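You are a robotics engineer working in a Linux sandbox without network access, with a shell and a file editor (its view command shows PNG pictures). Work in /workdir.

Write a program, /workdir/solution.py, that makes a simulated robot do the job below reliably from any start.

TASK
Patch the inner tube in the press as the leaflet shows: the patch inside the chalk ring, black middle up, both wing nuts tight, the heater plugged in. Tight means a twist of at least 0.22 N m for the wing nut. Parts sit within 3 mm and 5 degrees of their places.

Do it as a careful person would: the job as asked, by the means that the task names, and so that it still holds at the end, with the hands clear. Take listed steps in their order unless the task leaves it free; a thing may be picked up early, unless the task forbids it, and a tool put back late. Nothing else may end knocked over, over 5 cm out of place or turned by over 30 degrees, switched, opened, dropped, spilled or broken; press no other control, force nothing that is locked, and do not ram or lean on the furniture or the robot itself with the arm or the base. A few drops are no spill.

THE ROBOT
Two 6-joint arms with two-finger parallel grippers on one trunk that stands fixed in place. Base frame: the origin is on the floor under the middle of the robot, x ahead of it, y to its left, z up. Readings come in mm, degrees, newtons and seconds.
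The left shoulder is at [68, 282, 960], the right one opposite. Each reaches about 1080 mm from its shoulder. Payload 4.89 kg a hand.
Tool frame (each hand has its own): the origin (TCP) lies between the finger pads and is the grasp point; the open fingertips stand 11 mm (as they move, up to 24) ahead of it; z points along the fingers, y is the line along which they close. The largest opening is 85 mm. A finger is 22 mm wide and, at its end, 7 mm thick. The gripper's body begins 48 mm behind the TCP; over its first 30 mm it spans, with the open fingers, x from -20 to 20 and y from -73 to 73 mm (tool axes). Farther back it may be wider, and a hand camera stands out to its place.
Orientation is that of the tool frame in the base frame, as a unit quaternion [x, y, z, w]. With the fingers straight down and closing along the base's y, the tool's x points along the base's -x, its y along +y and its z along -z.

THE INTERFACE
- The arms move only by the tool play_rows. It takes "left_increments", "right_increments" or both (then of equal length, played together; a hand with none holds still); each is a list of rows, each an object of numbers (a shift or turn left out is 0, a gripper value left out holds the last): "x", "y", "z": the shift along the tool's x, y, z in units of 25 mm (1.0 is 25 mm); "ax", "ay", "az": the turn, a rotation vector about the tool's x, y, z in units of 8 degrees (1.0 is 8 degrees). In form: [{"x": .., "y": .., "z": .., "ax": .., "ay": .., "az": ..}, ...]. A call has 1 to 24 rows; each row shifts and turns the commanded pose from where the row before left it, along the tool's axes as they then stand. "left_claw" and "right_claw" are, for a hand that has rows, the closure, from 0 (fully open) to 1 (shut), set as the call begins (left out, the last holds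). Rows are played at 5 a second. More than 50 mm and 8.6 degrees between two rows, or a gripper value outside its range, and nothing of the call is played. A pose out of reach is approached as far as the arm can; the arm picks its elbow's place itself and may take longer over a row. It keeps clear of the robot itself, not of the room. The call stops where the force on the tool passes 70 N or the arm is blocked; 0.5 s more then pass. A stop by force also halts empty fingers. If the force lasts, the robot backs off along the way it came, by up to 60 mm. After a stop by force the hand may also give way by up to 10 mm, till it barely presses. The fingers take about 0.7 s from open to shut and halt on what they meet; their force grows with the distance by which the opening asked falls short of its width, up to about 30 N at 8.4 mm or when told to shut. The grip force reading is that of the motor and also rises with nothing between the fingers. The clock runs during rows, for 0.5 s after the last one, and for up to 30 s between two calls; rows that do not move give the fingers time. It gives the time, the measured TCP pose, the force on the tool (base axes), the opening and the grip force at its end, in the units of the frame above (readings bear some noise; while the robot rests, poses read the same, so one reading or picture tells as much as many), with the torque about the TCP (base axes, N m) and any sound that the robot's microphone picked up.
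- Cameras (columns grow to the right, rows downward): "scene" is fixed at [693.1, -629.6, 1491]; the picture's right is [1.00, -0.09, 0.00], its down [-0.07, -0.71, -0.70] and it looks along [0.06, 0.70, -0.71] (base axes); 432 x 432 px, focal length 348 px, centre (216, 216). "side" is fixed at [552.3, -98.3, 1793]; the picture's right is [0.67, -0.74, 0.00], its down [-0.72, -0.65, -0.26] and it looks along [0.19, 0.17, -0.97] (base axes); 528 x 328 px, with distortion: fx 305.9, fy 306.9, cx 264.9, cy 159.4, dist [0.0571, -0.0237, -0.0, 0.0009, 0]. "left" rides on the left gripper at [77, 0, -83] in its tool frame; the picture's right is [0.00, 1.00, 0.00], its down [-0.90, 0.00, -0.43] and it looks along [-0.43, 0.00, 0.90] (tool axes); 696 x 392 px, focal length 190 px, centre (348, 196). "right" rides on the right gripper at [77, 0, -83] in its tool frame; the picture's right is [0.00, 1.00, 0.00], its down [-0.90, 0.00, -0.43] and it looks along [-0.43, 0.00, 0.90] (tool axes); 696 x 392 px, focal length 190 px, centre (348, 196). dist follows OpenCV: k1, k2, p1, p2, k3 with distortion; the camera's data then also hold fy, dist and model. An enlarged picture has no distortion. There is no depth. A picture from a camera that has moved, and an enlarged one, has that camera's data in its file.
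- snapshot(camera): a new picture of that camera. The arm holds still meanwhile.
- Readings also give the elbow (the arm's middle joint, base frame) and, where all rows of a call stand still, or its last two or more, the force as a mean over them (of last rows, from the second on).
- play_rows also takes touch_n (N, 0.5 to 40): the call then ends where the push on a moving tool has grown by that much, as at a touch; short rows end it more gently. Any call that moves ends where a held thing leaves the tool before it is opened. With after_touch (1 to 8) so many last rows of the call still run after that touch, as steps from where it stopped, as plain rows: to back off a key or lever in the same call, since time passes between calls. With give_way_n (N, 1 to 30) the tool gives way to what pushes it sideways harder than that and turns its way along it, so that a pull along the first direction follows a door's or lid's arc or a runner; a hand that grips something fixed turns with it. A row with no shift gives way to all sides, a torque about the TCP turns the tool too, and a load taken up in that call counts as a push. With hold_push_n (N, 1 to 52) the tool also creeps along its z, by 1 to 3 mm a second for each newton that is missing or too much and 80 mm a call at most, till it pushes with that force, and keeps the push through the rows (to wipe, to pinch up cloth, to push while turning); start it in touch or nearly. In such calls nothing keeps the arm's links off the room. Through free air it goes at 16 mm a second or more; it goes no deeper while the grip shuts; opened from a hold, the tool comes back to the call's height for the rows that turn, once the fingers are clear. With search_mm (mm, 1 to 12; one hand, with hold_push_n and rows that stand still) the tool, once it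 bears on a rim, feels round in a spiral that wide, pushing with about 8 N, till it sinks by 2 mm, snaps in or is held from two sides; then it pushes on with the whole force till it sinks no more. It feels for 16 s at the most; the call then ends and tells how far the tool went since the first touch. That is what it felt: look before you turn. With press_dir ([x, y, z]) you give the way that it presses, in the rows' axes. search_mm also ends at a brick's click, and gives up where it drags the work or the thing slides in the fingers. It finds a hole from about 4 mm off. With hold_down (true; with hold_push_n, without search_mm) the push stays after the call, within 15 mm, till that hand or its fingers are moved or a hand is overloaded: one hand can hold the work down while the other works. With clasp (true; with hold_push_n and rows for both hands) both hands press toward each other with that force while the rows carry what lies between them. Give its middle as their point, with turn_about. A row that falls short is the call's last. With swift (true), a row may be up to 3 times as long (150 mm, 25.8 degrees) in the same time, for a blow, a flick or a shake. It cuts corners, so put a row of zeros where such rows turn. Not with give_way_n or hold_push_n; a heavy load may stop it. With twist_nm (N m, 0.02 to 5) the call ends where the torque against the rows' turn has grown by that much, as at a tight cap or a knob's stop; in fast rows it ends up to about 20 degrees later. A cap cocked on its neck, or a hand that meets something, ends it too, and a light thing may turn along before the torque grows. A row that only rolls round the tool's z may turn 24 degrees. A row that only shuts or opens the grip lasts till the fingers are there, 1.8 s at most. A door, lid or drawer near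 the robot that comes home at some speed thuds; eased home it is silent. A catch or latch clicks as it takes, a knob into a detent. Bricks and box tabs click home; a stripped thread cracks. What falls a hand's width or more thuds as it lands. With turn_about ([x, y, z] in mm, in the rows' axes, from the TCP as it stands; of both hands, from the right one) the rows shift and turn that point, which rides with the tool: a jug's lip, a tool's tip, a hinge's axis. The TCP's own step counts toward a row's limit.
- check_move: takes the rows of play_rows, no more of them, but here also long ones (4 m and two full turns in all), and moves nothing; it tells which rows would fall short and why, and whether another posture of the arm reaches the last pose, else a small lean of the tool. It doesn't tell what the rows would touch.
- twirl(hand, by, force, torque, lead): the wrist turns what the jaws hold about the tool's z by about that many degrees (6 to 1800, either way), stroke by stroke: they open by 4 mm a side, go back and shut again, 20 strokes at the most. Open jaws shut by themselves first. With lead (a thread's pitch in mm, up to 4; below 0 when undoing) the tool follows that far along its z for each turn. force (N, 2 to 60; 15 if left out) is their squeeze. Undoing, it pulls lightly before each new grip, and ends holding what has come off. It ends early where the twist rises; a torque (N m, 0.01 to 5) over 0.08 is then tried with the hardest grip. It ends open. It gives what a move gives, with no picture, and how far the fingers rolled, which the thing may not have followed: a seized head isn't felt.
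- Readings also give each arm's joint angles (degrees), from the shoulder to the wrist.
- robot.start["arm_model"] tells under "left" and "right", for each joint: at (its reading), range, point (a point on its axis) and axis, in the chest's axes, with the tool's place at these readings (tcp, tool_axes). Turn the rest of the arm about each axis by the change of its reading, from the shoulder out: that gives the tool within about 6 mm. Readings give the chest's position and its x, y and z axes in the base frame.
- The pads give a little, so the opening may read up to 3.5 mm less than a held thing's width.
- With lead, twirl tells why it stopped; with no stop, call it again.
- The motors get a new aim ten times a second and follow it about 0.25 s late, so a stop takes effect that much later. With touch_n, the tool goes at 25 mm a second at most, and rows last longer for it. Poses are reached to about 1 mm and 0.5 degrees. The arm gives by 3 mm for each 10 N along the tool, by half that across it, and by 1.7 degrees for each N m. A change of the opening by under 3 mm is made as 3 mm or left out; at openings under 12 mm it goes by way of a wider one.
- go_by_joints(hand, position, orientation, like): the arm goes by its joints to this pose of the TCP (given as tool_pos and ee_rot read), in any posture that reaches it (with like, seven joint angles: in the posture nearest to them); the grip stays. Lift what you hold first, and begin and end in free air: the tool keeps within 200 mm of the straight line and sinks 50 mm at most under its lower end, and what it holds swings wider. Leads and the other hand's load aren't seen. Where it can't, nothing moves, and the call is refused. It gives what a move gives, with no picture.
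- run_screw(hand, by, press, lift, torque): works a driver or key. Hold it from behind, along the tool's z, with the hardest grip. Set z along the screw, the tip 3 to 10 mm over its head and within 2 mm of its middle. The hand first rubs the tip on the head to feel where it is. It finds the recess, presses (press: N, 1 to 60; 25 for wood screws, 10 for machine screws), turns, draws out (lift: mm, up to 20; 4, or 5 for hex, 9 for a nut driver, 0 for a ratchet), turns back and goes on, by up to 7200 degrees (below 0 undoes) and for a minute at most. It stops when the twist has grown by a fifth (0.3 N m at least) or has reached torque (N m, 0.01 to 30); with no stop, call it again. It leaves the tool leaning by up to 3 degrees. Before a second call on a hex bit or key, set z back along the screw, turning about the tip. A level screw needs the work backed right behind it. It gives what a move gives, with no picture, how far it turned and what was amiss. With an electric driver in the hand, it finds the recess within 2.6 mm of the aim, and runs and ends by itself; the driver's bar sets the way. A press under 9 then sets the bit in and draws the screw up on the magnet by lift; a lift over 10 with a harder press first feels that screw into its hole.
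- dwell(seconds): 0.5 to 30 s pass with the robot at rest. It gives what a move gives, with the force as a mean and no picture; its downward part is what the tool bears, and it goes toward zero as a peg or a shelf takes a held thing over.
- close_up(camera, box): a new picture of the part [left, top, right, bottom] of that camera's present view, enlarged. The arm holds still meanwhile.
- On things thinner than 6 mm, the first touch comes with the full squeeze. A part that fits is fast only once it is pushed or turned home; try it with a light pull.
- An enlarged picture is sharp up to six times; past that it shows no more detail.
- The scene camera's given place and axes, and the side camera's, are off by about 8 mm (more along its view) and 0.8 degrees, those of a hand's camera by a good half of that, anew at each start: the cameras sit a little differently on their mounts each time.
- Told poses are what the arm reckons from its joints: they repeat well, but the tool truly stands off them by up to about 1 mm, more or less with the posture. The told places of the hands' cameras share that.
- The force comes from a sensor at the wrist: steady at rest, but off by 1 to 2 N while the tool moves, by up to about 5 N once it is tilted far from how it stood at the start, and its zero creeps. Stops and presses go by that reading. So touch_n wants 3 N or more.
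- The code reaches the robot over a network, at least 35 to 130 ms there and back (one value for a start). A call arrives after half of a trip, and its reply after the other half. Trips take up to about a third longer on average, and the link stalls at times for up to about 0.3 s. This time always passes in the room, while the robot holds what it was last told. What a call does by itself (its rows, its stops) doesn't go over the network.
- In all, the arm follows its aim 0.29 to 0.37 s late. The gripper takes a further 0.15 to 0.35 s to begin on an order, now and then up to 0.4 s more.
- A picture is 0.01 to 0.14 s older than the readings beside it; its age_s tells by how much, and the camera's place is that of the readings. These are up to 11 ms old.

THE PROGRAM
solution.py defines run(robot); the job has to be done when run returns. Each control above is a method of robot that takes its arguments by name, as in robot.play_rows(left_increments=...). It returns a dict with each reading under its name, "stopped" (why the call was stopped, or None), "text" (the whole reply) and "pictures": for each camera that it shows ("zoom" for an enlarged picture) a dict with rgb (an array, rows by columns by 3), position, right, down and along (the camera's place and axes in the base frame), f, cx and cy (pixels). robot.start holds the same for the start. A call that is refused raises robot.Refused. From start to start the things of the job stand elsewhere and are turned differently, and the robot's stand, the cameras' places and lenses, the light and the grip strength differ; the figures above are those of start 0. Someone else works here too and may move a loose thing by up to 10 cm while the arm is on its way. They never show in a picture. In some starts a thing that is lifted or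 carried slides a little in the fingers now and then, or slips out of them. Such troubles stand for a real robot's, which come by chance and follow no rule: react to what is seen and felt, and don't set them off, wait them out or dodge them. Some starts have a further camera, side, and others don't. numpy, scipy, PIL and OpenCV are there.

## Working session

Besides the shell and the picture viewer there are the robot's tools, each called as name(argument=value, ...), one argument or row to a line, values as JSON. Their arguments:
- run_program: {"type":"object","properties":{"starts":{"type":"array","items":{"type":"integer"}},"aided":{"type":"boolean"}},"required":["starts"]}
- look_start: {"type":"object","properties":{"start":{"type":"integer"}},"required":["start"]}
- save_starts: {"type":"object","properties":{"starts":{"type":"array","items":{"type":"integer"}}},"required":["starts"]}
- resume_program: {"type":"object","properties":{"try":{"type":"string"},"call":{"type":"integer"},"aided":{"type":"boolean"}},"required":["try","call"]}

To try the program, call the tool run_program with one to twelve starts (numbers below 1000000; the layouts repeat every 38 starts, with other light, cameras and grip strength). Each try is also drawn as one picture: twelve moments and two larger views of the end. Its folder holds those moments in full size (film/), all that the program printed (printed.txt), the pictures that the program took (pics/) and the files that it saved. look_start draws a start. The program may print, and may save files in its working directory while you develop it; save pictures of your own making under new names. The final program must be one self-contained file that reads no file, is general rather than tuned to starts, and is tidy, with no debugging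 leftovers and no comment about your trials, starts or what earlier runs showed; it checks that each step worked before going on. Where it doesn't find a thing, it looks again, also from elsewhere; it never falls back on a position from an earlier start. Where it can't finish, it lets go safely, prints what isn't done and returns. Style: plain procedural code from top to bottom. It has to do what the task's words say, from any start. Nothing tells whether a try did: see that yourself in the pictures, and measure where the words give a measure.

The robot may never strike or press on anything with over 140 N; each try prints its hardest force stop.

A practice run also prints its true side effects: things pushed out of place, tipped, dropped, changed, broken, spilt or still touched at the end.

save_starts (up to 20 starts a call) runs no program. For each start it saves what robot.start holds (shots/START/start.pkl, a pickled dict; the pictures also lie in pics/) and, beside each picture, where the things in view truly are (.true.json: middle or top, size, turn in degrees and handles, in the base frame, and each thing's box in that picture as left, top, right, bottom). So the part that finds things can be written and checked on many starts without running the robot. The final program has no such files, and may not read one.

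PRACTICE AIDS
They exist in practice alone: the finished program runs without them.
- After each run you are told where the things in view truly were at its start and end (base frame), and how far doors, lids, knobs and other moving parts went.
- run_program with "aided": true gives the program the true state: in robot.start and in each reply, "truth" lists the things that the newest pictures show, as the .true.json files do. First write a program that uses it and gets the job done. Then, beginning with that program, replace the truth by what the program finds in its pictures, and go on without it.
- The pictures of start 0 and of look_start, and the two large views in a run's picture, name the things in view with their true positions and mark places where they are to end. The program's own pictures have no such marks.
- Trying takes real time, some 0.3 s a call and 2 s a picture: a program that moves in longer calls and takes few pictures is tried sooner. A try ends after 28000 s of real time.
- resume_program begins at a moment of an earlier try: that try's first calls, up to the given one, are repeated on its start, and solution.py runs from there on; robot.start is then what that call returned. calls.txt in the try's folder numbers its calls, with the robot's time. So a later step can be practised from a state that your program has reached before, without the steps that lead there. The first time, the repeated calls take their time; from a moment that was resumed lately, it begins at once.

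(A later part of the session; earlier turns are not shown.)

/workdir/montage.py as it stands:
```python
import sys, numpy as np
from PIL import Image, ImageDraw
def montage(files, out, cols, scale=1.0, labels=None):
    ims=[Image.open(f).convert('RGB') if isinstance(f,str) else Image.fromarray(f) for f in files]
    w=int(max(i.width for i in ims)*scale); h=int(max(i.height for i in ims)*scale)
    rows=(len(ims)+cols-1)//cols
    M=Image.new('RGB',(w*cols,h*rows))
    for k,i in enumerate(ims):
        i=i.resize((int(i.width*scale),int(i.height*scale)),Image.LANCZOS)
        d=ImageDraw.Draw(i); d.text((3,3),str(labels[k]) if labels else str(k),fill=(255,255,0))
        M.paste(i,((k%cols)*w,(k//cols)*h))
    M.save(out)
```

View /workdir/m2.png

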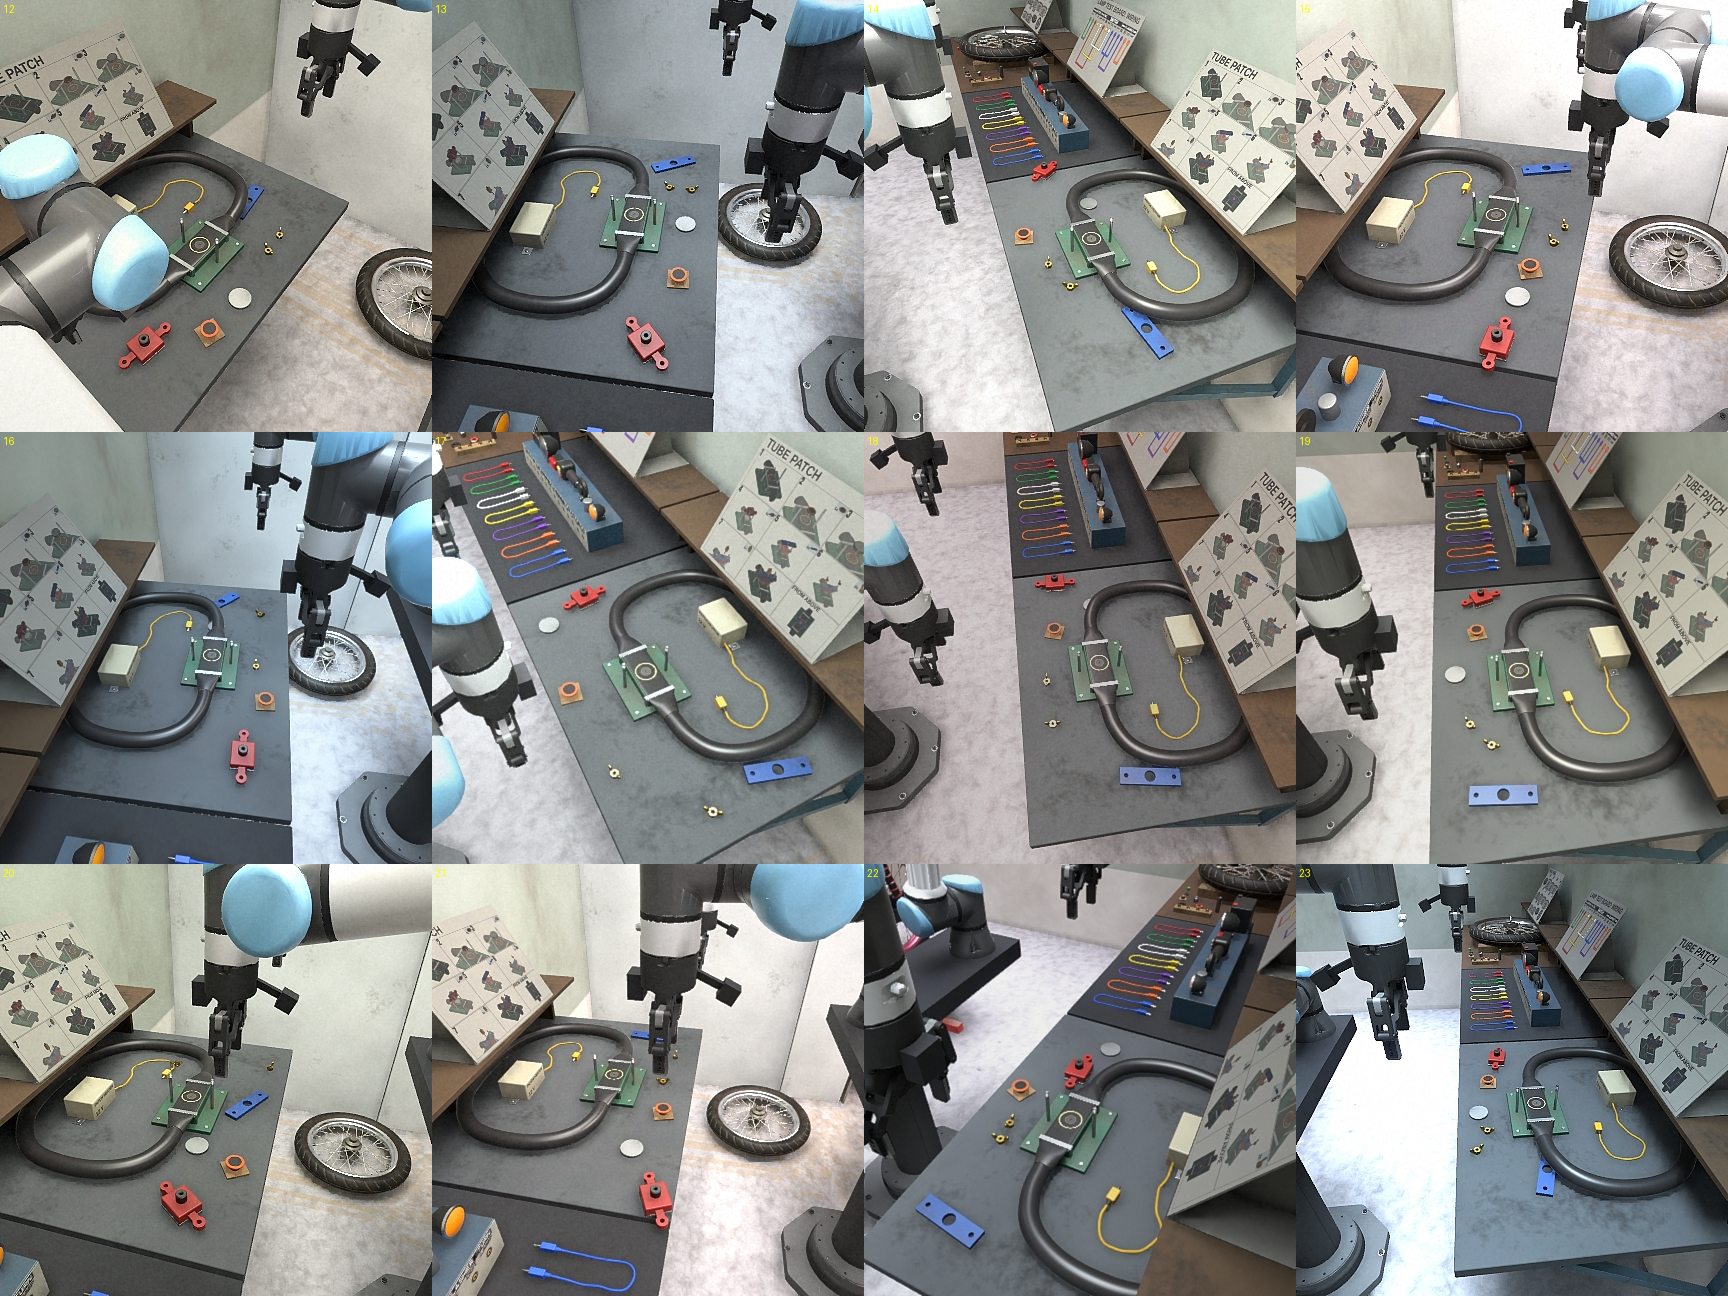

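View /workdir/m3.png

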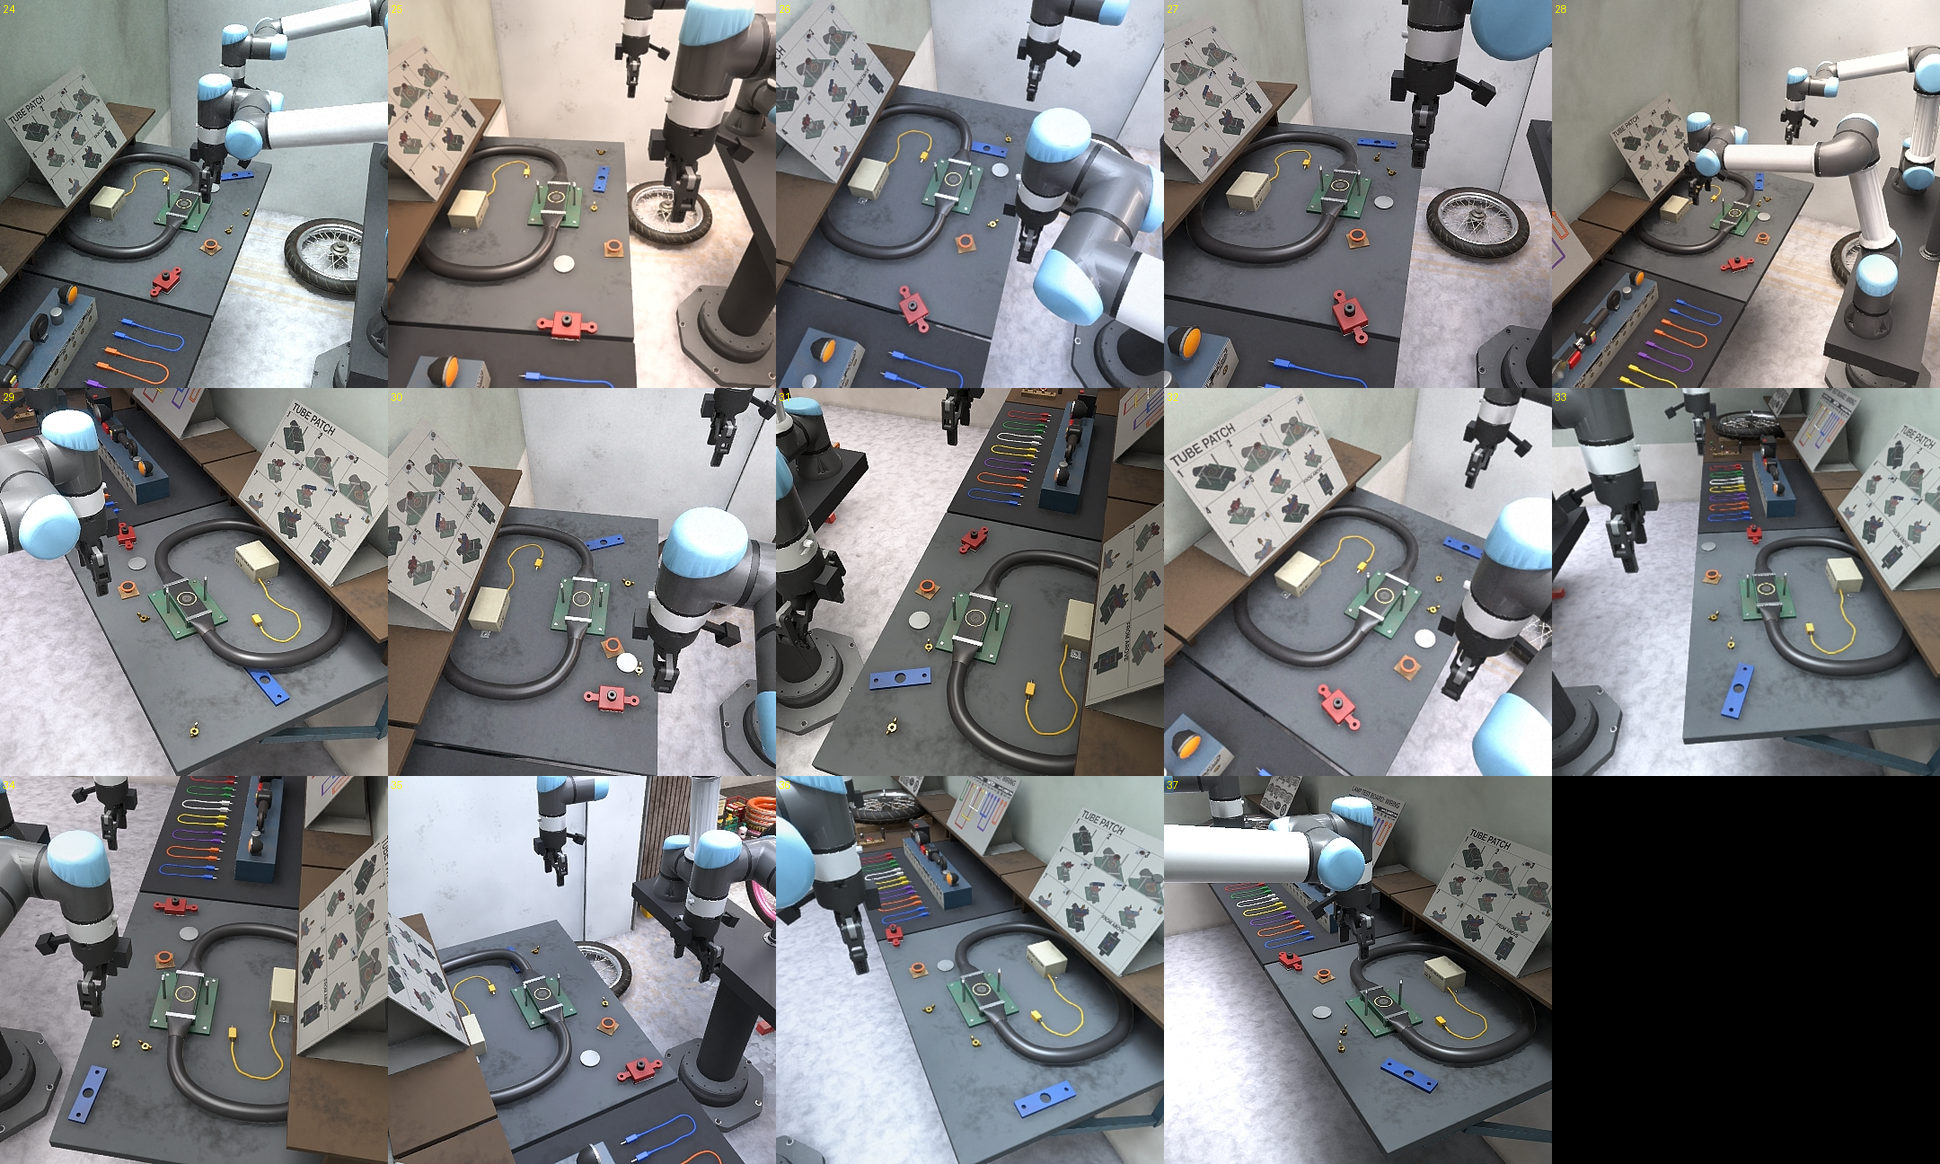

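```bash
cd /workdir; cat > base.py <<'EOF'
import numpy as np, cv2, json
from scipy.spatial.transform import Rotation as Rot

def down(yaw=0.0, pitch=0.0):
    """fingers down; yaw about base z; pitch>0 swings the fingers toward +x (yawed)"""
    R0=np.diag([-1.,1.,-1.])
    return Rot.from_euler('z',yaw,degrees=True).as_matrix()@Rot.from_euler('y',-pitch,degrees=True).as_matrix()@R0

class S: pass
def init(robot):
    S.robot=robot; S.last=dict(robot.start); S.cmd={}
    for h in ('left','right'): S.cmd[h]=pose(h)
def pose(h):
    return np.array(S.last[h+'_tool_pos'],float), Rot.from_quat(S.last[h+'_ee_rot']).as_matrix()
def rows_to(p0,R0,p1,R1,step=45,turn=8):
    rv=Rot.from_matrix(R0.T@R1).as_rotvec(degrees=True)
    n=max(1,int(np.ceil(max(np.linalg.norm(p1-p0)/step,np.linalg.norm(rv)/turn))))
    rows=[];R=R0
    for i in range(n):
        d=R.T@(p1-p0)/n/25; a=rv/n/8
        rows.append(dict(x=float(d[0]),y=float(d[1]),z=float(d[2]),ax=float(a[0]),ay=float(a[1]),az=float(a[2])))
        R=R@Rot.from_rotvec(rv/n,degrees=True).as_matrix()
    return rows
def play(h,rows,claw=None,**kw):
    a={h+'_increments':rows}
    if claw is not None: a[h+'_claw']=claw
    r=S.robot.play_rows(**a,**kw); S.last.update(r); return r
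def move(h,p,R=None,step=45,turn=8,claw=None,**kw):
    p0,R0=pose(h)
    if R is None: R=R0
    rows=rows_to(p0,R0,np.array(p,float),R,step,turn)
    for i in range(0,len(rows),24):
        r=play(h,rows[i:i+24],claw,**kw)
        if r['stopped']: print('stopped',r['stopped']);break
    return r
def save(name,pic):
    cv2.imwrite(name+'.png',pic['rgb'][:,:,::-1])
    json.dump({k:(np.asarray(v).tolist()) for k,v in pic.items() if k!='rgb'},open(name+'.json','w'))
EOF
cat base.py > solution.py; cat >> solution.py <<'EOF'

def run(robot):
    init(robot)
    print(robot.start.get('truth'))
    r=move('right',[800,-30,1150],down(0,45))
    print(r['text']); print(r.keys(), r['pictures'].keys())
    r=robot.snapshot(camera='right'); print(r['text'])
    for b in ([174,0,522,196],[200,20,360,150],[340,20,500,150],[200,130,360,260],[340,130,500,260]):
        r=robot.close_up(camera='right',box=b); z=r['pictures']['zoom']; print(r['text'], z['rgb'].shape, {k:v for k,v in z.items() if k!='rgb'})
EOF
```

```text
(no output)
```

run_program(
  starts=[0],
  aided=true,
)

```text
start 0: the program ran to its end; ended at 3 s after 7 calls; force stops 0; side effects: none; picture: runs/003_start0/film.png
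truly, at the start (base frame, mm): rubber patch middle [625.0, 129.0, 761.0], turned -68.0 degrees; round mould plate middle [695.0, 226.0, 744.0], turned -110.0 degrees; heater block middle [655.0, 346.0, 762.0], turned -139.0 degrees; clamp bar middle [672.0, -249.0, 745.0], turned 61.0 degrees; wing nut middle [634.0, -76.0, 750.0], turned -149.0 degrees; wing nut middle [637.0, 67.0, 750.0], turned 177.0 degrees; heater plug middle [939.0, -129.0, 749.0], turned 91.0 degrees; patch rest middle [625.0, 129.0, 750.0], turned -68.0 degrees; blue lead middle [679.0, 511.0, 743.0]; blue plug middle [776.0, 488.0, 746.0], turned -90.0 degrees; blue plug middle [776.0, 534.0, 746.0], turned -90.0 degrees; orange lead middle [679.0, 609.0, 743.0]; orange plug middle [776.0, 586.0, 746.0], turned -90.0 degrees
truly, at the end (base frame, mm): rubber patch middle [625.0, 129.0, 761.0], turned -68.0 degrees; round mould plate middle [695.0, 226.0, 744.0], turned -110.0 degrees; heater block middle [655.0, 346.0, 762.0], turned -139.0 degrees; clamp bar middle [672.0, -249.0, 745.0], turned 61.0 degrees; wing nut middle [634.0, -76.0, 750.0], turned -149.0 degrees; wing nut middle [637.0, 67.0, 750.0], turned 177.0 degrees; heater plug middle [939.0, -129.0, 749.0], turned 91.0 degrees; patch rest middle [625.0, 129.0, 750.0], turned -68.0 degrees; leaflet middle [1144.0, -15.0, 1033.0], turned -90.0 degrees; blue lead middle [679.0, 511.0, 743.0]; blue plug middle [776.0, 488.0, 746.0], turned -90.0 degrees; blue plug middle [776.0, 534.0, 746.0], turned -90.0 degrees; orange lead middle [679.0, 609.0, 743.0]; punctured inner tube middle [1003.0, -15.0, 760.0]; orange plug middle [776.0, 586.0, 746.0], turned -90.0 degrees
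es: [-3.5, 9.1, 0.0, 91.1, 100.4, 90.1, -3.4]
left_elbow: [127.1, 416.8, 1380.2]
right_tool_pos: [799.8, -29.5, 1149.9]
right_ee_rot: [-0.001, 0.925, -0.001, 0.381]
right_wrist_force: [2.1, 0.9, -0.7]
right_wrist_torque: [-0.07, 0.2, -0.1]
right_gripper_width: 85.1
right_gripper_force: 0.1
right_joint angles: [23.3, 30.8, 0.0, 69.5, 142.7, 106.2, 16.8]
right_elbow: [257.1, -328.0, 1324.8]
right joints allow a turn about the tool's z of: [150.0, -190.0]
chest position: [0.0, 0.1, 960.0]
chest axes: [[1.0, 0.0001, 0.0], [-0.0001, 1.0, -0.0001], [0.0, 0.0001, 1.0]]
dict_keys(['stopped', 'text', 'clock', 'left_tool_pos', 'left_ee_rot', 'left_wrist_force', 'left_wrist_torque', 'left_gripper_width', 'left_gripper_force', 'left_joint angles', 'left_elbow', 'right_tool_pos', 'right_ee_rot', 'right_wrist_force', 'right_wrist_torque', 'right_gripper_width', 'right_gripper_force', 'right_joint angles', 'right_elbow', "right joints allow a turn about the tool's z of", 'chest position', 'chest axes', 'truth', 'pictures']) dict_keys([])
taken
2.00 times; it has an f, cx and cy of its own (392, 696, 3) {'position': array([ 687.8,  -29.5, 1155.1]), 'right': array([-0.0022,  1.    , -0.0016]), 'down': array([0.3336, 0.0022, 0.9427]), 'along': array([ 0.9427,  0.0015, -0.3336]), 'f': 379.1, 'cx': 348.0, 'cy': 392.0, 'age_s': 0.131}
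3.02 times; it has an f, cx and cy of its own (392, 696, 3) {'position': array([ 687.5,  -29.5, 1155.2]), 'right': array([-0.0021,  1.    , -0.0013]), 'down': array([0.3331, 0.002 , 0.9429]), 'along': array([ 0.9429,  0.0015, -0.3331]), 'f': 571.5, 'cx': 553.0, 'cy': 530.7, 'age_s': 0.111}
3.02 times; it has an f, cx and cy of its own (392, 696, 3) {'position': array([ 687.3,  -29.4, 1155.2]), 'right': array([-0.0022,  1.    , -0.0013]), 'down': array([0.3326, 0.002 , 0.9431]), 'along': array([ 0.9431,  0.0016, -0.3326]), 'f': 571.5, 'cx': 130.9, 'cy': 530.7, 'age_s': 0.124}
3.02 times; it has an f, cx and cy of its own (392, 696, 3) {'position': array([ 687.2,  -29.4, 1155.2]), 'right': array([-0.0022,  1.    , -0.0013]), 'down': array([0.3324, 0.0021, 0.9432]), 'along': array([ 0.9432,  0.0016, -0.3324]), 'f': 571.5, 'cx': 553.0, 'cy': 199.0, 'age_s': 0.114}
3.02 times; it has an f, cx and cy of its own (392, 696, 3) {'position': array([ 687.2,  -29.4, 1155.2]), 'right': array([-0.0022,  1.    , -0.0013]), 'down': array([0.3322, 0.0021, 0.9432]), 'along': array([ 0.9432,  0.0016, -0.3322]), 'f': 571.5, 'cx': 130.9, 'cy': 199.0, 'age_s': 0.127}
```

```bash
cd /workdir; ls runs runs/*/ runs/*/pics; cat runs/003_start0/calls.txt
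```

```text
runs:
003_start0

runs/003_start0/:
calls.txt
film
film.png
pics
printed.txt
solution.py

runs/003_start0/pics:
000_left.json
000_left.png
000_right.json
000_right.png
000_scene.json
000_scene.png
000_side.json
000_side.png
002_right.json
002_right.png
003_zoom.json
003_zoom.png
004_zoom.json
004_zoom.png
005_zoom.json
005_zoom.png
006_zoom.json
006_zoom.png
007_zoom.json
007_zoom.png
1 2.4 s play_rows
2 2.4 s snapshot
3 2.5 s close_up
4 2.6 s close_up
5 2.7 s close_up
6 2.8 s close_up
7 2.8 s close_up
```

View /workdir/runs/003_start0/pics/002_right.png

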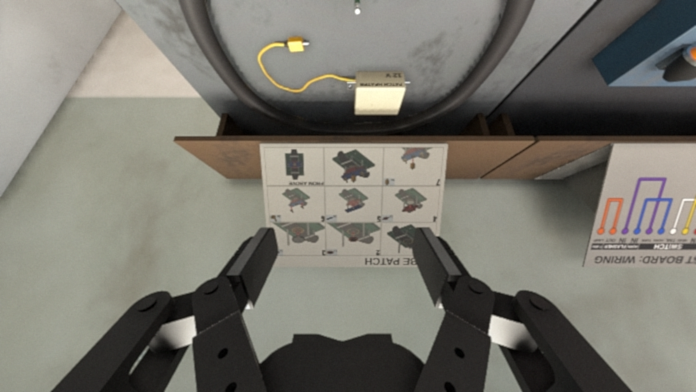

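View /workdir/runs/003_start0/pics/003_zoom.png

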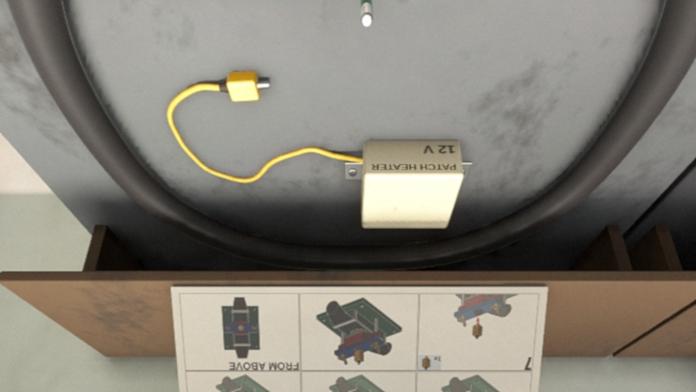

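```bash
cd /workdir; cat >> base.py <<'EOF'
def project(pic,P):
    d=np.asarray(P,float)-pic['position']
    z=d@pic['along']
    return np.stack([pic['cx']+pic['f']*(d@pic['right'])/z, pic['cy']+pic['f']*(d@pic['down'])/z],-1)
def campic(h):
    p,R=pose(h)
    return dict(position=p+R@[77,0,-83],right=R@[0,1,0],down=R@[-0.9,0,-0.434],along=R@[-0.434,0,0.9],f=189.5,cx=348,cy=196)
def zoom(h,P,k=6):
    u,v=project(campic(h),P)
    w,hh=696/k/2,392/k/2
    u=min(max(u,w),696-w); v=min(max(v,hh),392-hh)
    r=S.robot.close_up(camera=h,box=[int(u-w),int(v-hh),int(u+w),int(v+hh)])
    return r['pictures']['zoom']
EOF
cat base.py > solution.py; cat >> solution.py <<'EOF'

def run(robot):
    init(robot)
    r=move('right',[900,-15,1250],down(0,35))
    r=robot.snapshot(camera='right')
    c=np.array([1144,-15,1033.]); up=np.array([0.5,0,0.866])
    for i in (95,-15,-125):
        for j in (150,0,-150):
            zoom('right',c+up*i+np.array([0,j,0]),4)
EOF
```

```text
(no output)
```

run_program(
  starts=[0],
  aided=true,
)

```text
start 0: the program ran to its end; ended at 4 s after 11 calls; force stops 0; side effects: none; picture: runs/004_start0/film.png
truly, at the start (base frame, mm): rubber patch middle [625.0, 129.0, 761.0], turned -68.0 degrees; round mould plate middle [695.0, 226.0, 744.0], turned -110.0 degrees; heater block middle [655.0, 346.0, 762.0], turned -139.0 degrees; clamp bar middle [672.0, -249.0, 745.0], turned 61.0 degrees; wing nut middle [634.0, -76.0, 750.0], turned -149.0 degrees; wing nut middle [637.0, 67.0, 750.0], turned 177.0 degrees; heater plug middle [939.0, -129.0, 749.0], turned 91.0 degrees; patch rest middle [625.0, 129.0, 750.0], turned -68.0 degrees; blue lead middle [679.0, 511.0, 743.0]; blue plug middle [776.0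, 488.0, 746.0], turned -90.0 degrees; blue plug middle [776.0, 534.0, 746.0], turned -90.0 degrees; orange lead middle [679.0, 609.0, 743.0]; orange plug middle [776.0, 586.0, 746.0], turned -90.0 degrees
truly, at the end (base frame, mm): rubber patch middle [625.0, 129.0, 761.0], turned -68.0 degrees; round mould plate middle [695.0, 226.0, 744.0], turned -110.0 degrees; heater block middle [655.0, 346.0, 762.0], turned -139.0 degrees; clamp bar middle [672.0, -249.0, 745.0], turned 61.0 degrees; wing nut middle [634.0, -76.0, 750.0], turned -149.0 degrees; wing nut middle [637.0, 67.0, 750.0], turned 177.0 degrees; heater plug middle [939.0, -129.0, 749.0], turned 91.0 degrees; leaflet middle [1144.0, -15.0, 1033.0], turned -90.0 degrees; patch rest middle [625.0, 129.0, 750.0], turned -68.0 degrees; blue lead middle [679.0, 511.0, 743.0]; blue plug middle [776.0, 488.0, 746.0], turned -90.0 degrees; blue plug middle [776.0, 534.0, 746.0], turned -90.0 degrees; orange lead middle [679.0, 609.0, 743.0]; orange plug middle [776.0, 586.0, 746.0], turned -90.0 degrees
```

```bash
cd /workdir; python3 -c "
from montage import *
import glob
fs=sorted(glob.glob('runs/004_start0/pics/*zoom.png'))
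montage([np.array(Image.open(f).convert('RGB'))[::-1,::-1].copy() for f in fs],'m1.png',3,0.95)
"
```

```text
(no output)
```

View /workdir/m1.png

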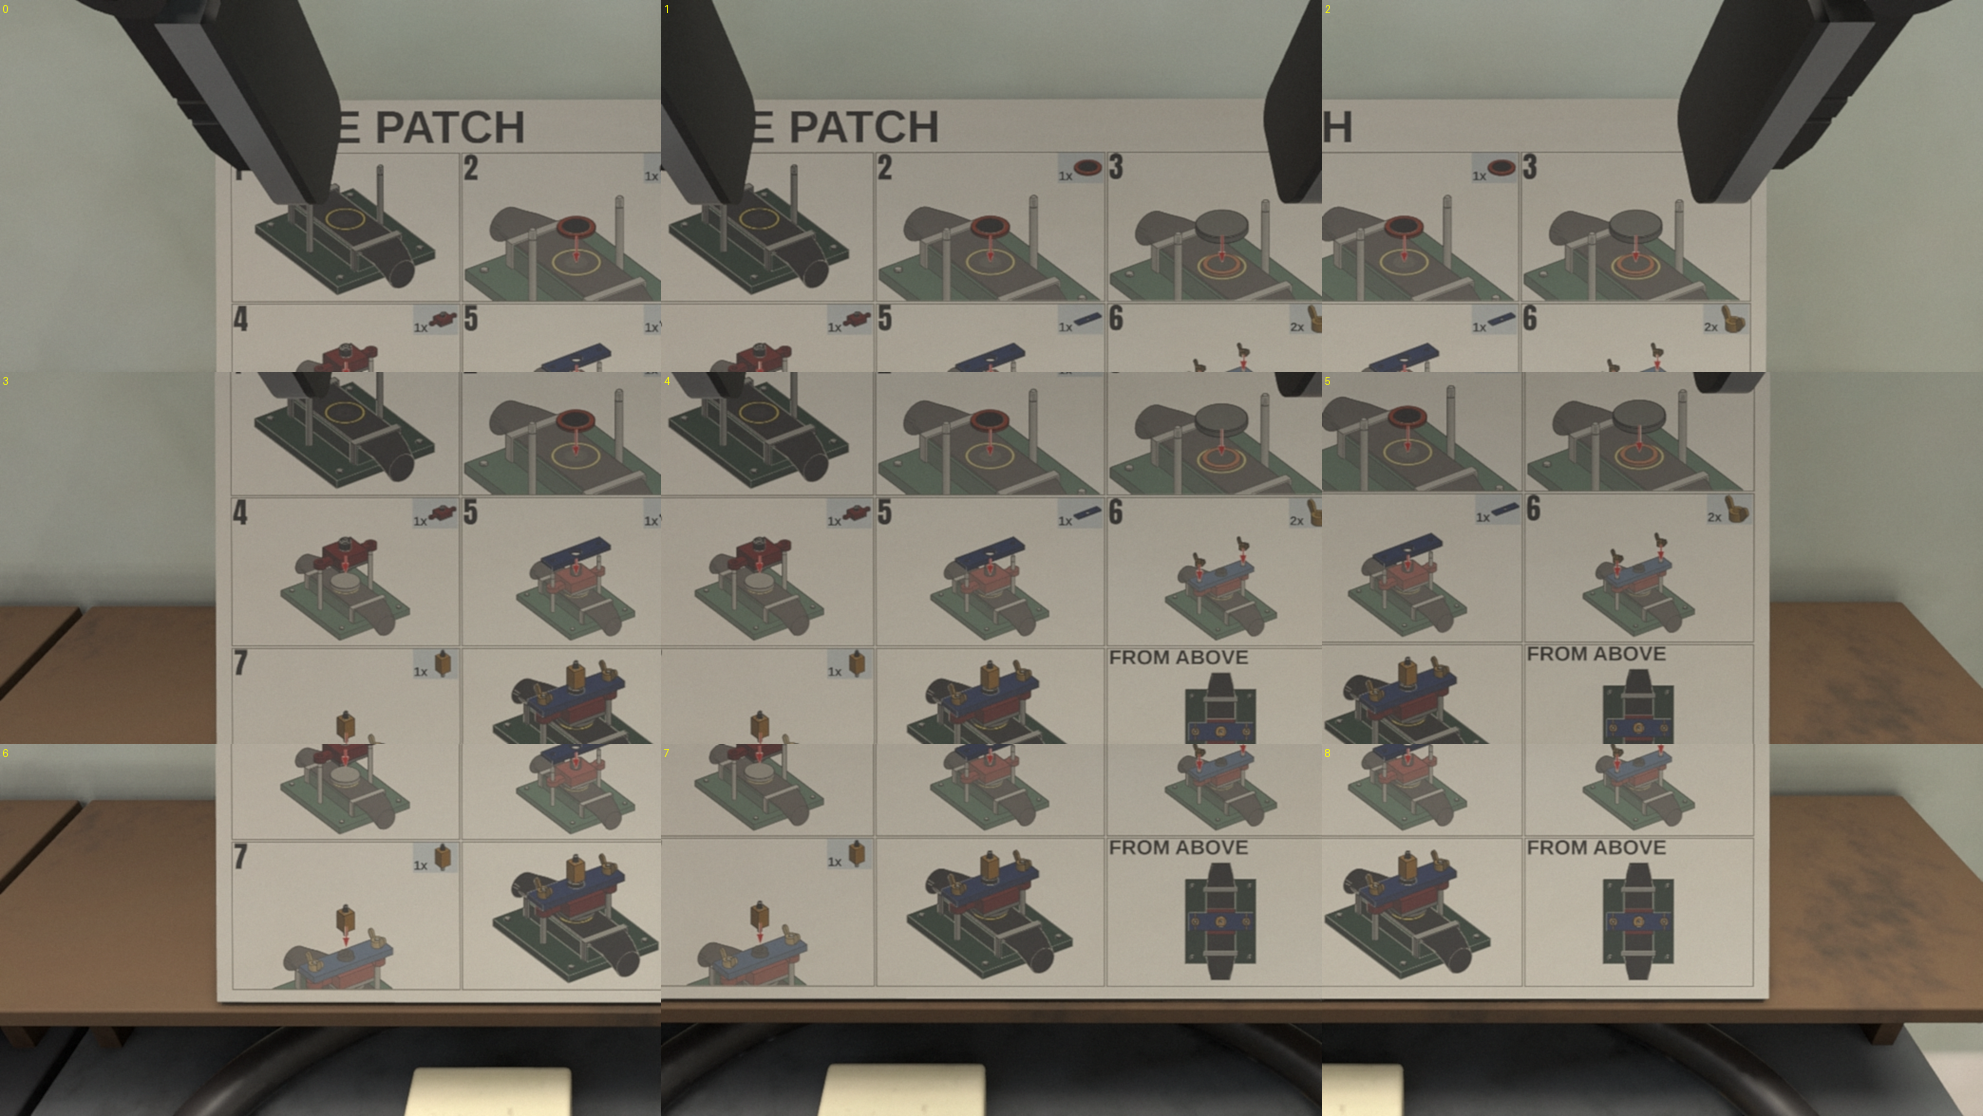

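```bash
cd /workdir; cat base.py > solution.py; cat >> solution.py <<'EOF'

def run(robot):
    init(robot)
    for t in robot.start['truth']: print(t)
    # top-down views: camera straight over the thing, camera height 1000
    def over(h,P,dz=200,k=4,off=(0,0)):
        move(h,[P[0]-off[0]+77,P[1]-off[1],P[2]+dz-83],down(0,0))
        robot.dwell(seconds=0.6)
        S.last.update(robot.dwell(seconds=0.5))
        return zoom(h,P,k)
    over('right',[672,-249,750],200,4,(30,0))
    over('right',[634,-76,750],150,6,(20,0))
    over('right',[805,-15,770],250,2.5,(20,0))
    zoom('right',[805,-15,770],6)
    over('right',[939,-129,750],200,6,(60,0))
    move('right',[600,-300,1050],down())
    over('left',[637,67,750],150,6,(20,0))
    over('left',[625,129,760],150,6,(20,0))
    over('left',[695,226,748],150,6,(20,0))
    over('left',[655,346,770],200,4,(20,0))
    # oblique views
    move('left',[560,346,900],down(0,30)); S.last.update(robot.dwell(seconds=0.5))
    zoom('left',[655,346,760],4)
    move('left',[540,129,870],down(0,30)); S.last.update(robot.dwell(seconds=0.5))
    zoom('left',[625,129,750],6)
    zoom('left',[637,67,750],6)
    zoom('left',[695,226,750],6)
    zoom('left',[805,-15,790],4)
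    move('left',[680,100,900],down(-40,30)); S.last.update(robot.dwell(seconds=0.5))
    zoom('left',[805,-15,790],3)
    zoom('left',[939,-129,750],6)
EOF
```

```text
(no output)
```

run_program(
  starts=[0],
  aided=true,
)

```text
start 0: the program ran to its end; ended at 45 s after 47 calls; force stops 2, the hardest at 108 N; side effects: none; picture: runs/005_start0/film.png
truly, at the start (base frame, mm): rubber patch middle [625.0, 129.0, 761.0], turned -68.0 degrees; round mould plate middle [695.0, 226.0, 744.0], turned -110.0 degrees; heater block middle [655.0, 346.0, 762.0], turned -139.0 degrees; clamp bar middle [672.0, -249.0, 745.0], turned 61.0 degrees; wing nut middle [634.0, -76.0, 750.0], turned -149.0 degrees; wing nut middle [637.0, 67.0, 750.0], turned 177.0 degrees; heater plug middle [939.0, -129.0, 749.0], turned 91.0 degrees; patch rest middle [625.0, 129.0, 750.0], turned -68.0 degrees; blue lead middle [679.0, 511.0, 743.0]; blue plug middle [776.0, 488.0, 746.0], turned -90.0 degrees; blue plug middle [776.0, 534.0, 746.0], turned -90.0 degrees; orange lead middle [679.0, 609.0, 743.0]; orange plug middle [776.0, 586.0, 746.0], turned -90.0 degrees
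truly, at the end (base frame, mm): rubber patch middle [625.0, 129.0, 761.0], turned -68.0 degrees; round mould plate middle [695.0, 226.0, 744.0], turned -110.0 degrees; heater block middle [655.0, 346.0, 762.0], turned -139.0 degrees; clamp bar middle [672.0, -249.0, 745.0], turned 61.0 degrees; wing nut middle [634.0, -76.0, 750.0], turned -149.0 degrees; wing nut middle [637.0, 67.0, 750.0], turned 177.0 degrees; heater plug middle [939.0, -129.0, 749.0], turned 91.0 degrees; patch rest middle [625.0, 129.0, 750.0], turned -68.0 degrees; punctured inner tube middle [1003.0, -15.0, 760.0]; blue plug middle [776.0, 488.0, 746.0], turned -90.0 degrees; heater lead middle [1007.0, -145.0, 744.0]; blue lead middle [679.0, 511.0, 743.0]
{'name': 'rubber patch', 'centre': [625.0, 129.0, 761.0], 'size': [40.0, 39.0, 3.0], 'yaw': -68.0, 'tilt': 0, 'foot_top_z': [760.0, 763.0]}
{'name': 'round mould plate', 'centre': [695.0, 226.0, 744.0], 'size': [54.0, 54.0, 8.0], 'yaw': -110.0, 'tilt': 0, 'foot_top_z': [740.0, 748.0]}
{'name': 'heater block', 'centre': [655.0, 346.0, 762.0], 'size': [54.0, 131.0, 44.0], 'yaw': -139.0, 'tilt': 0, 'foot_top_z': [740.0, 784.0]}
{'name': 'clamp bar', 'centre': [672.0, -249.0, 745.0], 'size': [38.0, 136.0, 10.0], 'yaw': 61.0, 'tilt': 0, 'foot_top_z': [740.0, 750.0]}
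{'name': 'wing nut', 'centre': [634.0, -76.0, 750.0], 'size': [39.0, 17.0, 20.0], 'yaw': -149.0, 'tilt': 0, 'foot_top_z': [740.0, 760.0]}
{'name': 'wing nut', 'centre': [637.0, 67.0, 750.0], 'size': [39.0, 17.0, 20.0], 'yaw': 177.0, 'tilt': 0, 'foot_top_z': [740.0, 760.0]}
{'name': 'heater plug', 'centre': [939.0, -129.0, 749.0], 'size': [18.0, 18.0, 50.0], 'yaw': 91.0, 'tilt': 90, 'foot_top_z': [740.0, 758.0]}
{'name': 'patch rest', 'centre': [625.0, 129.0, 750.0], 'size': [50.0, 50.0, 20.0], 'yaw': -68.0, 'tilt': 0, 'foot_top_z': [740.0, 760.0]}
{'name': 'blue lead', 'centre': [679.0, 511.0, 743.0], 'corners': [[752.0, 488.0, 746.0], [752.0, 534.0, 746.0], [621.0, 526.0, 742.0], [619.0, 493.0, 742.0]], 'top_z': 746.0}
{'name': 'blue plug', 'centre': [776.0, 488.0, 746.0], 'size': [12.0, 12.0, 52.0], 'yaw': -90.0, 'tilt': 90, 'foot_top_z': [740.0, 752.0]}
{'name': 'blue plug', 'centre': [776.0, 534.0, 746.0], 'size': [12.0, 12.0, 52.0], 'yaw': -90.0, 'tilt': 90, 'foot_top_z': [740.0, 752.0]}
{'name': 'orange lead', 'centre': [679.0, 609.0, 743.0], 'corners': [[752.0, 586.0, 746.0], [752.0, 632.0, 746.0], [629.0, 630.0, 742.0], [625.0, 591.0, 742.0]], 'top_z': 746.0}
{'name': 'orange plug', 'centre': [776.0, 586.0, 746.0], 'size': [12.0, 12.0, 52.0], 'yaw': -90.0, 'tilt': 90, 'foot_top_z': [740.0, 752.0]}
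stopped stopped in row 4 (right hand): the force on the tool passed its limit at 97 N (the readings are from after the stop); the commanded pose is now the measured one
stopped stopped in row 3 (right hand): the force on the tool passed its limit at 108 N (the readings are from after the stop); the commanded pose is now the measured one
```

View /workdir/runs/005_start0/film.png

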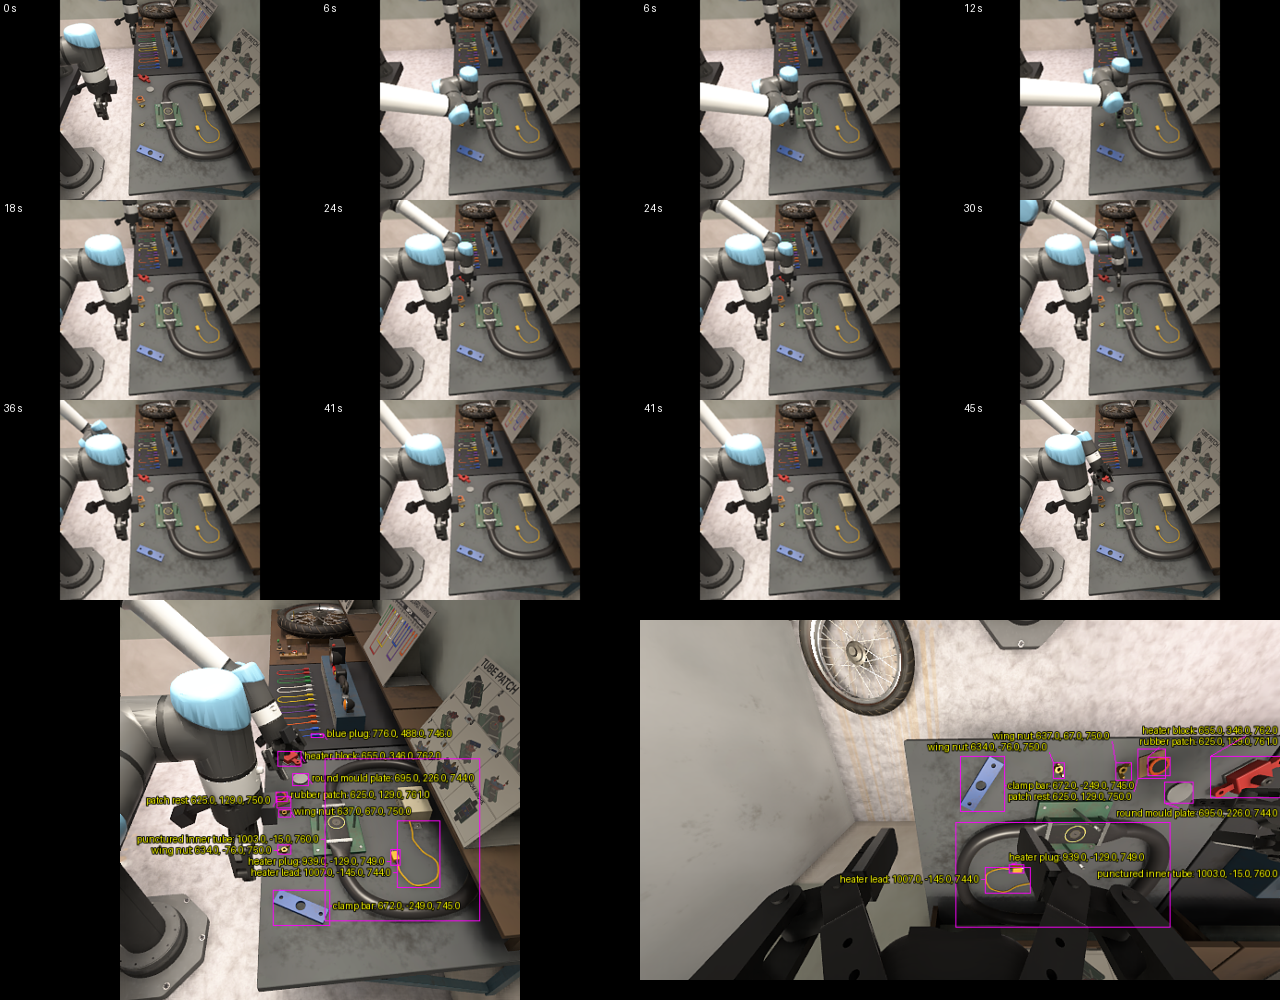

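```bash
cd /workdir; cat runs/005_start0/calls.txt | tr '\n' ';'; python3 -c "
from montage import *
import glob,json
fs=sorted(glob.glob('runs/005_start0/pics/*zoom.png'))
for f in fs: print(f, json.load(open(f[:-3]+'json')))
montage(fs[:9],'m1.png',3,0.95)
montage(fs[9:],'m2.png',3,0.95)
"
```

```text
1 1.9 s play_rows;2 3.1 s dwell;3 4.2 s dwell;4 4.3 s close_up;5 6.0 s play_rows;6 7.2 s dwell;7 8.3 s dwell;8 8.4 s close_up;9 9.7 s play_rows;10 10.8 s dwell;11 11.9 s dwell;12 12.0 s close_up;13 12.1 s close_up;14 13.1 s play_rows;15 14.3 s dwell;16 15.3 s dwell;17 15.4 s close_up;18 17.8 s play_rows;19 20.3 s play_rows;20 21.5 s dwell;21 22.6 s dwell;22 22.6 s close_up;23 23.8 s play_rows;24 25.0 s dwell;25 26.1 s dwell;26 26.1 s close_up;27 27.5 s play_rows;28 28.7 s dwell;29 29.7 s dwell;30 29.8 s close_up;31 31.4 s play_rows;32 32.5 s dwell;33 33.6 s dwell;34 33.7 s close_up;35 36.2 s play_rows;36 37.3 s dwell;37 37.3 s close_up;38 40.0 s play_rows;39 41.1 s dwell;40 41.2 s close_up;41 41.3 s close_up;42 41.4 s close_up;43 41.5 s close_up;44 43.6 s play_rows;45 44.7 s dwell;46 44.8 s close_up;47 44.9 s close_up;runs/005_start0/pics/004_zoom.png {'position': [643.1, -248.8, 949.5], 'right': [-0.0012, 1.0, 0.002], 'down': [0.9015, 0.0002, 0.4328], 'along': [0.4328, 0.0024, -0.9015], 'f': 758.1, 'cx': 352.0, 'cy': 432.0, 'age_s': 0.13}
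runs/005_start0/pics/009_zoom.png {'position': [614.9, -75.7, 900.6], 'right': [-0.0008, 1.0, 0.0006], 'down': [0.9024, 0.0004, 0.4308], 'along': [0.4308, 0.0009, -0.9024], 'f': 1137.2, 'cx': 348.0, 'cy': 571.0, 'age_s': 0.108}
runs/005_start0/pics/014_zoom.png {'position': [654.9, -61.5, 932.0], 'right': [-0.0628, 0.998, -0.0132], 'down': [0.927, 0.0633, 0.3697], 'along': [0.3698, 0.011, -0.9291], 'f': 472.8, 'cx': 259.4, 'cy': 8.9, 'age_s': 0.107}
runs/005_start0/pics/015_zoom.png {'position': [654.9, -61.5, 932.0], 'right': [-0.0628, 0.998, -0.0132], 'down': [0.927, 0.0633, 0.3697], 'along': [0.3698, 0.011, -0.9291], 'f': 1125.7, 'cx': 134.2, 'cy': -249.5, 'age_s': 0.121}
runs/005_start0/pics/019_zoom.png {'position': [661.8, -69.0, 933.6], 'right': [-0.1229, 0.9924, -0.0018], 'down': [0.9351, 0.1164, 0.3346], 'along': [0.3323, 0.0394, -0.9423], 'f': 1137.2, 'cx': 750.0, 'cy': -623.0, 'age_s': 0.104}
runs/005_start0/pics/025_zoom.png {'position': [615.9, 67.3, 898.2], 'right': [-0.0024, 1.0, 0.0004], 'down': [0.9006, 0.0019, 0.4346], 'along': [0.4346, 0.0014, -0.9006], 'f': 1137.2, 'cx': 360.0, 'cy': 571.0, 'age_s': 0.112}
runs/005_start0/pics/030_zoom.png {'position': [605.3, 128.4, 909.7], 'right': [-0.0021, 1.0, 0.0018], 'down': [0.9044, 0.0011, 0.4267], 'along': [0.4267, 0.0025, -0.9044], 'f': 1125.7, 'cx': 348.0, 'cy': 570.2, 'age_s': 0.115}
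runs/005_start0/pics/035_zoom.png {'position': [674.9, 226.1, 896.9], 'right': [0.0066, 1.0, 0.0002], 'down': [0.9019, -0.0061, 0.4319], 'along': [0.432, -0.0027, -0.9019], 'f': 1137.2, 'cx': 354.0, 'cy': 577.0, 'age_s': 0.118}
runs/005_start0/pics/039_zoom.png {'position': [633.6, 344.9, 969.7], 'right': [-0.0015, 1.0, 0.0012], 'down': [0.9022, 0.0008, 0.4314], 'along': [0.4314, 0.0017, -0.9022], 'f': 758.1, 'cx': 348.0, 'cy': 472.0, 'age_s': 0.131}
runs/005_start0/pics/043_zoom.png {'position': [453.1, 344.8, 933.0], 'right': [-0.0014, 1.0, 0.0022], 'down': [0.5703, -0.001, 0.8214], 'along': [0.8214, 0.0024, -0.5703], 'f': 758.1, 'cx': 348.0, 'cy': 280.0, 'age_s': 0.127}
runs/005_start0/pics/046_zoom.png {'position': [432.2, 128.7, 903.1], 'right': [-0.0029, 1.0, 0.0014], 'down': [0.5644, 0.0006, 0.8255], 'along': [0.8255, 0.0032, -0.5644], 'f': 1137.2, 'cx': 354.0, 'cy': 289.0, 'age_s': 0.112}
runs/005_start0/pics/047_zoom.png {'position': [432.2, 128.7, 903.1], 'right': [-0.0029, 1.0, 0.0014], 'down': [0.5644, 0.0006, 0.8255], 'along': [0.8255, 0.0031, -0.5644], 'f': 1125.7, 'cx': 627.2, 'cy': 255.4, 'age_s': 0.139}
runs/005_start0/pics/049_zoom.png {'position': [432.2, 128.7, 903.1], 'right': [-0.0029, 1.0, 0.0014], 'down': [0.5644, 0.0006, 0.8255], 'along': [0.8255, 0.0031, -0.5644], 'f': 1125.7, 'cx': -2.4, 'cy': 124.7, 'age_s': 0.118}
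runs/005_start0/pics/050_zoom.png {'position': [432.2, 128.7, 903.1], 'right': [-0.0029, 1.0, 0.0013], 'down': [0.5644, 0.0006, 0.8255], 'along': [0.8255, 0.0031, -0.5644], 'f': 758.1, 'cx': 644.0, 'cy': -36.0, 'age_s': 0.132}
runs/005_start0/pics/053_zoom.png {'position': [595.8, 169.5, 932.6], 'right': [0.6421, 0.7666, 0.0016], 'down': [0.4341, -0.3653, 0.8235], 'along': [0.6318, -0.5281, -0.5674], 'f': 567.1, 'cx': 363.0, 'cy': 128.7, 'age_s': 0.112}
runs/005_start0/pics/054_zoom.png {'position': [595.8, 169.5, 932.6], 'right': [0.6421, 0.7666, 0.0016], 'down': [0.4341, -0.3653, 0.8235], 'along': [0.6318, -0.5281, -0.5674], 'f': 1137.2, 'cx': 372.0, 'cy': -47.0, 'age_s': 0.115}
```

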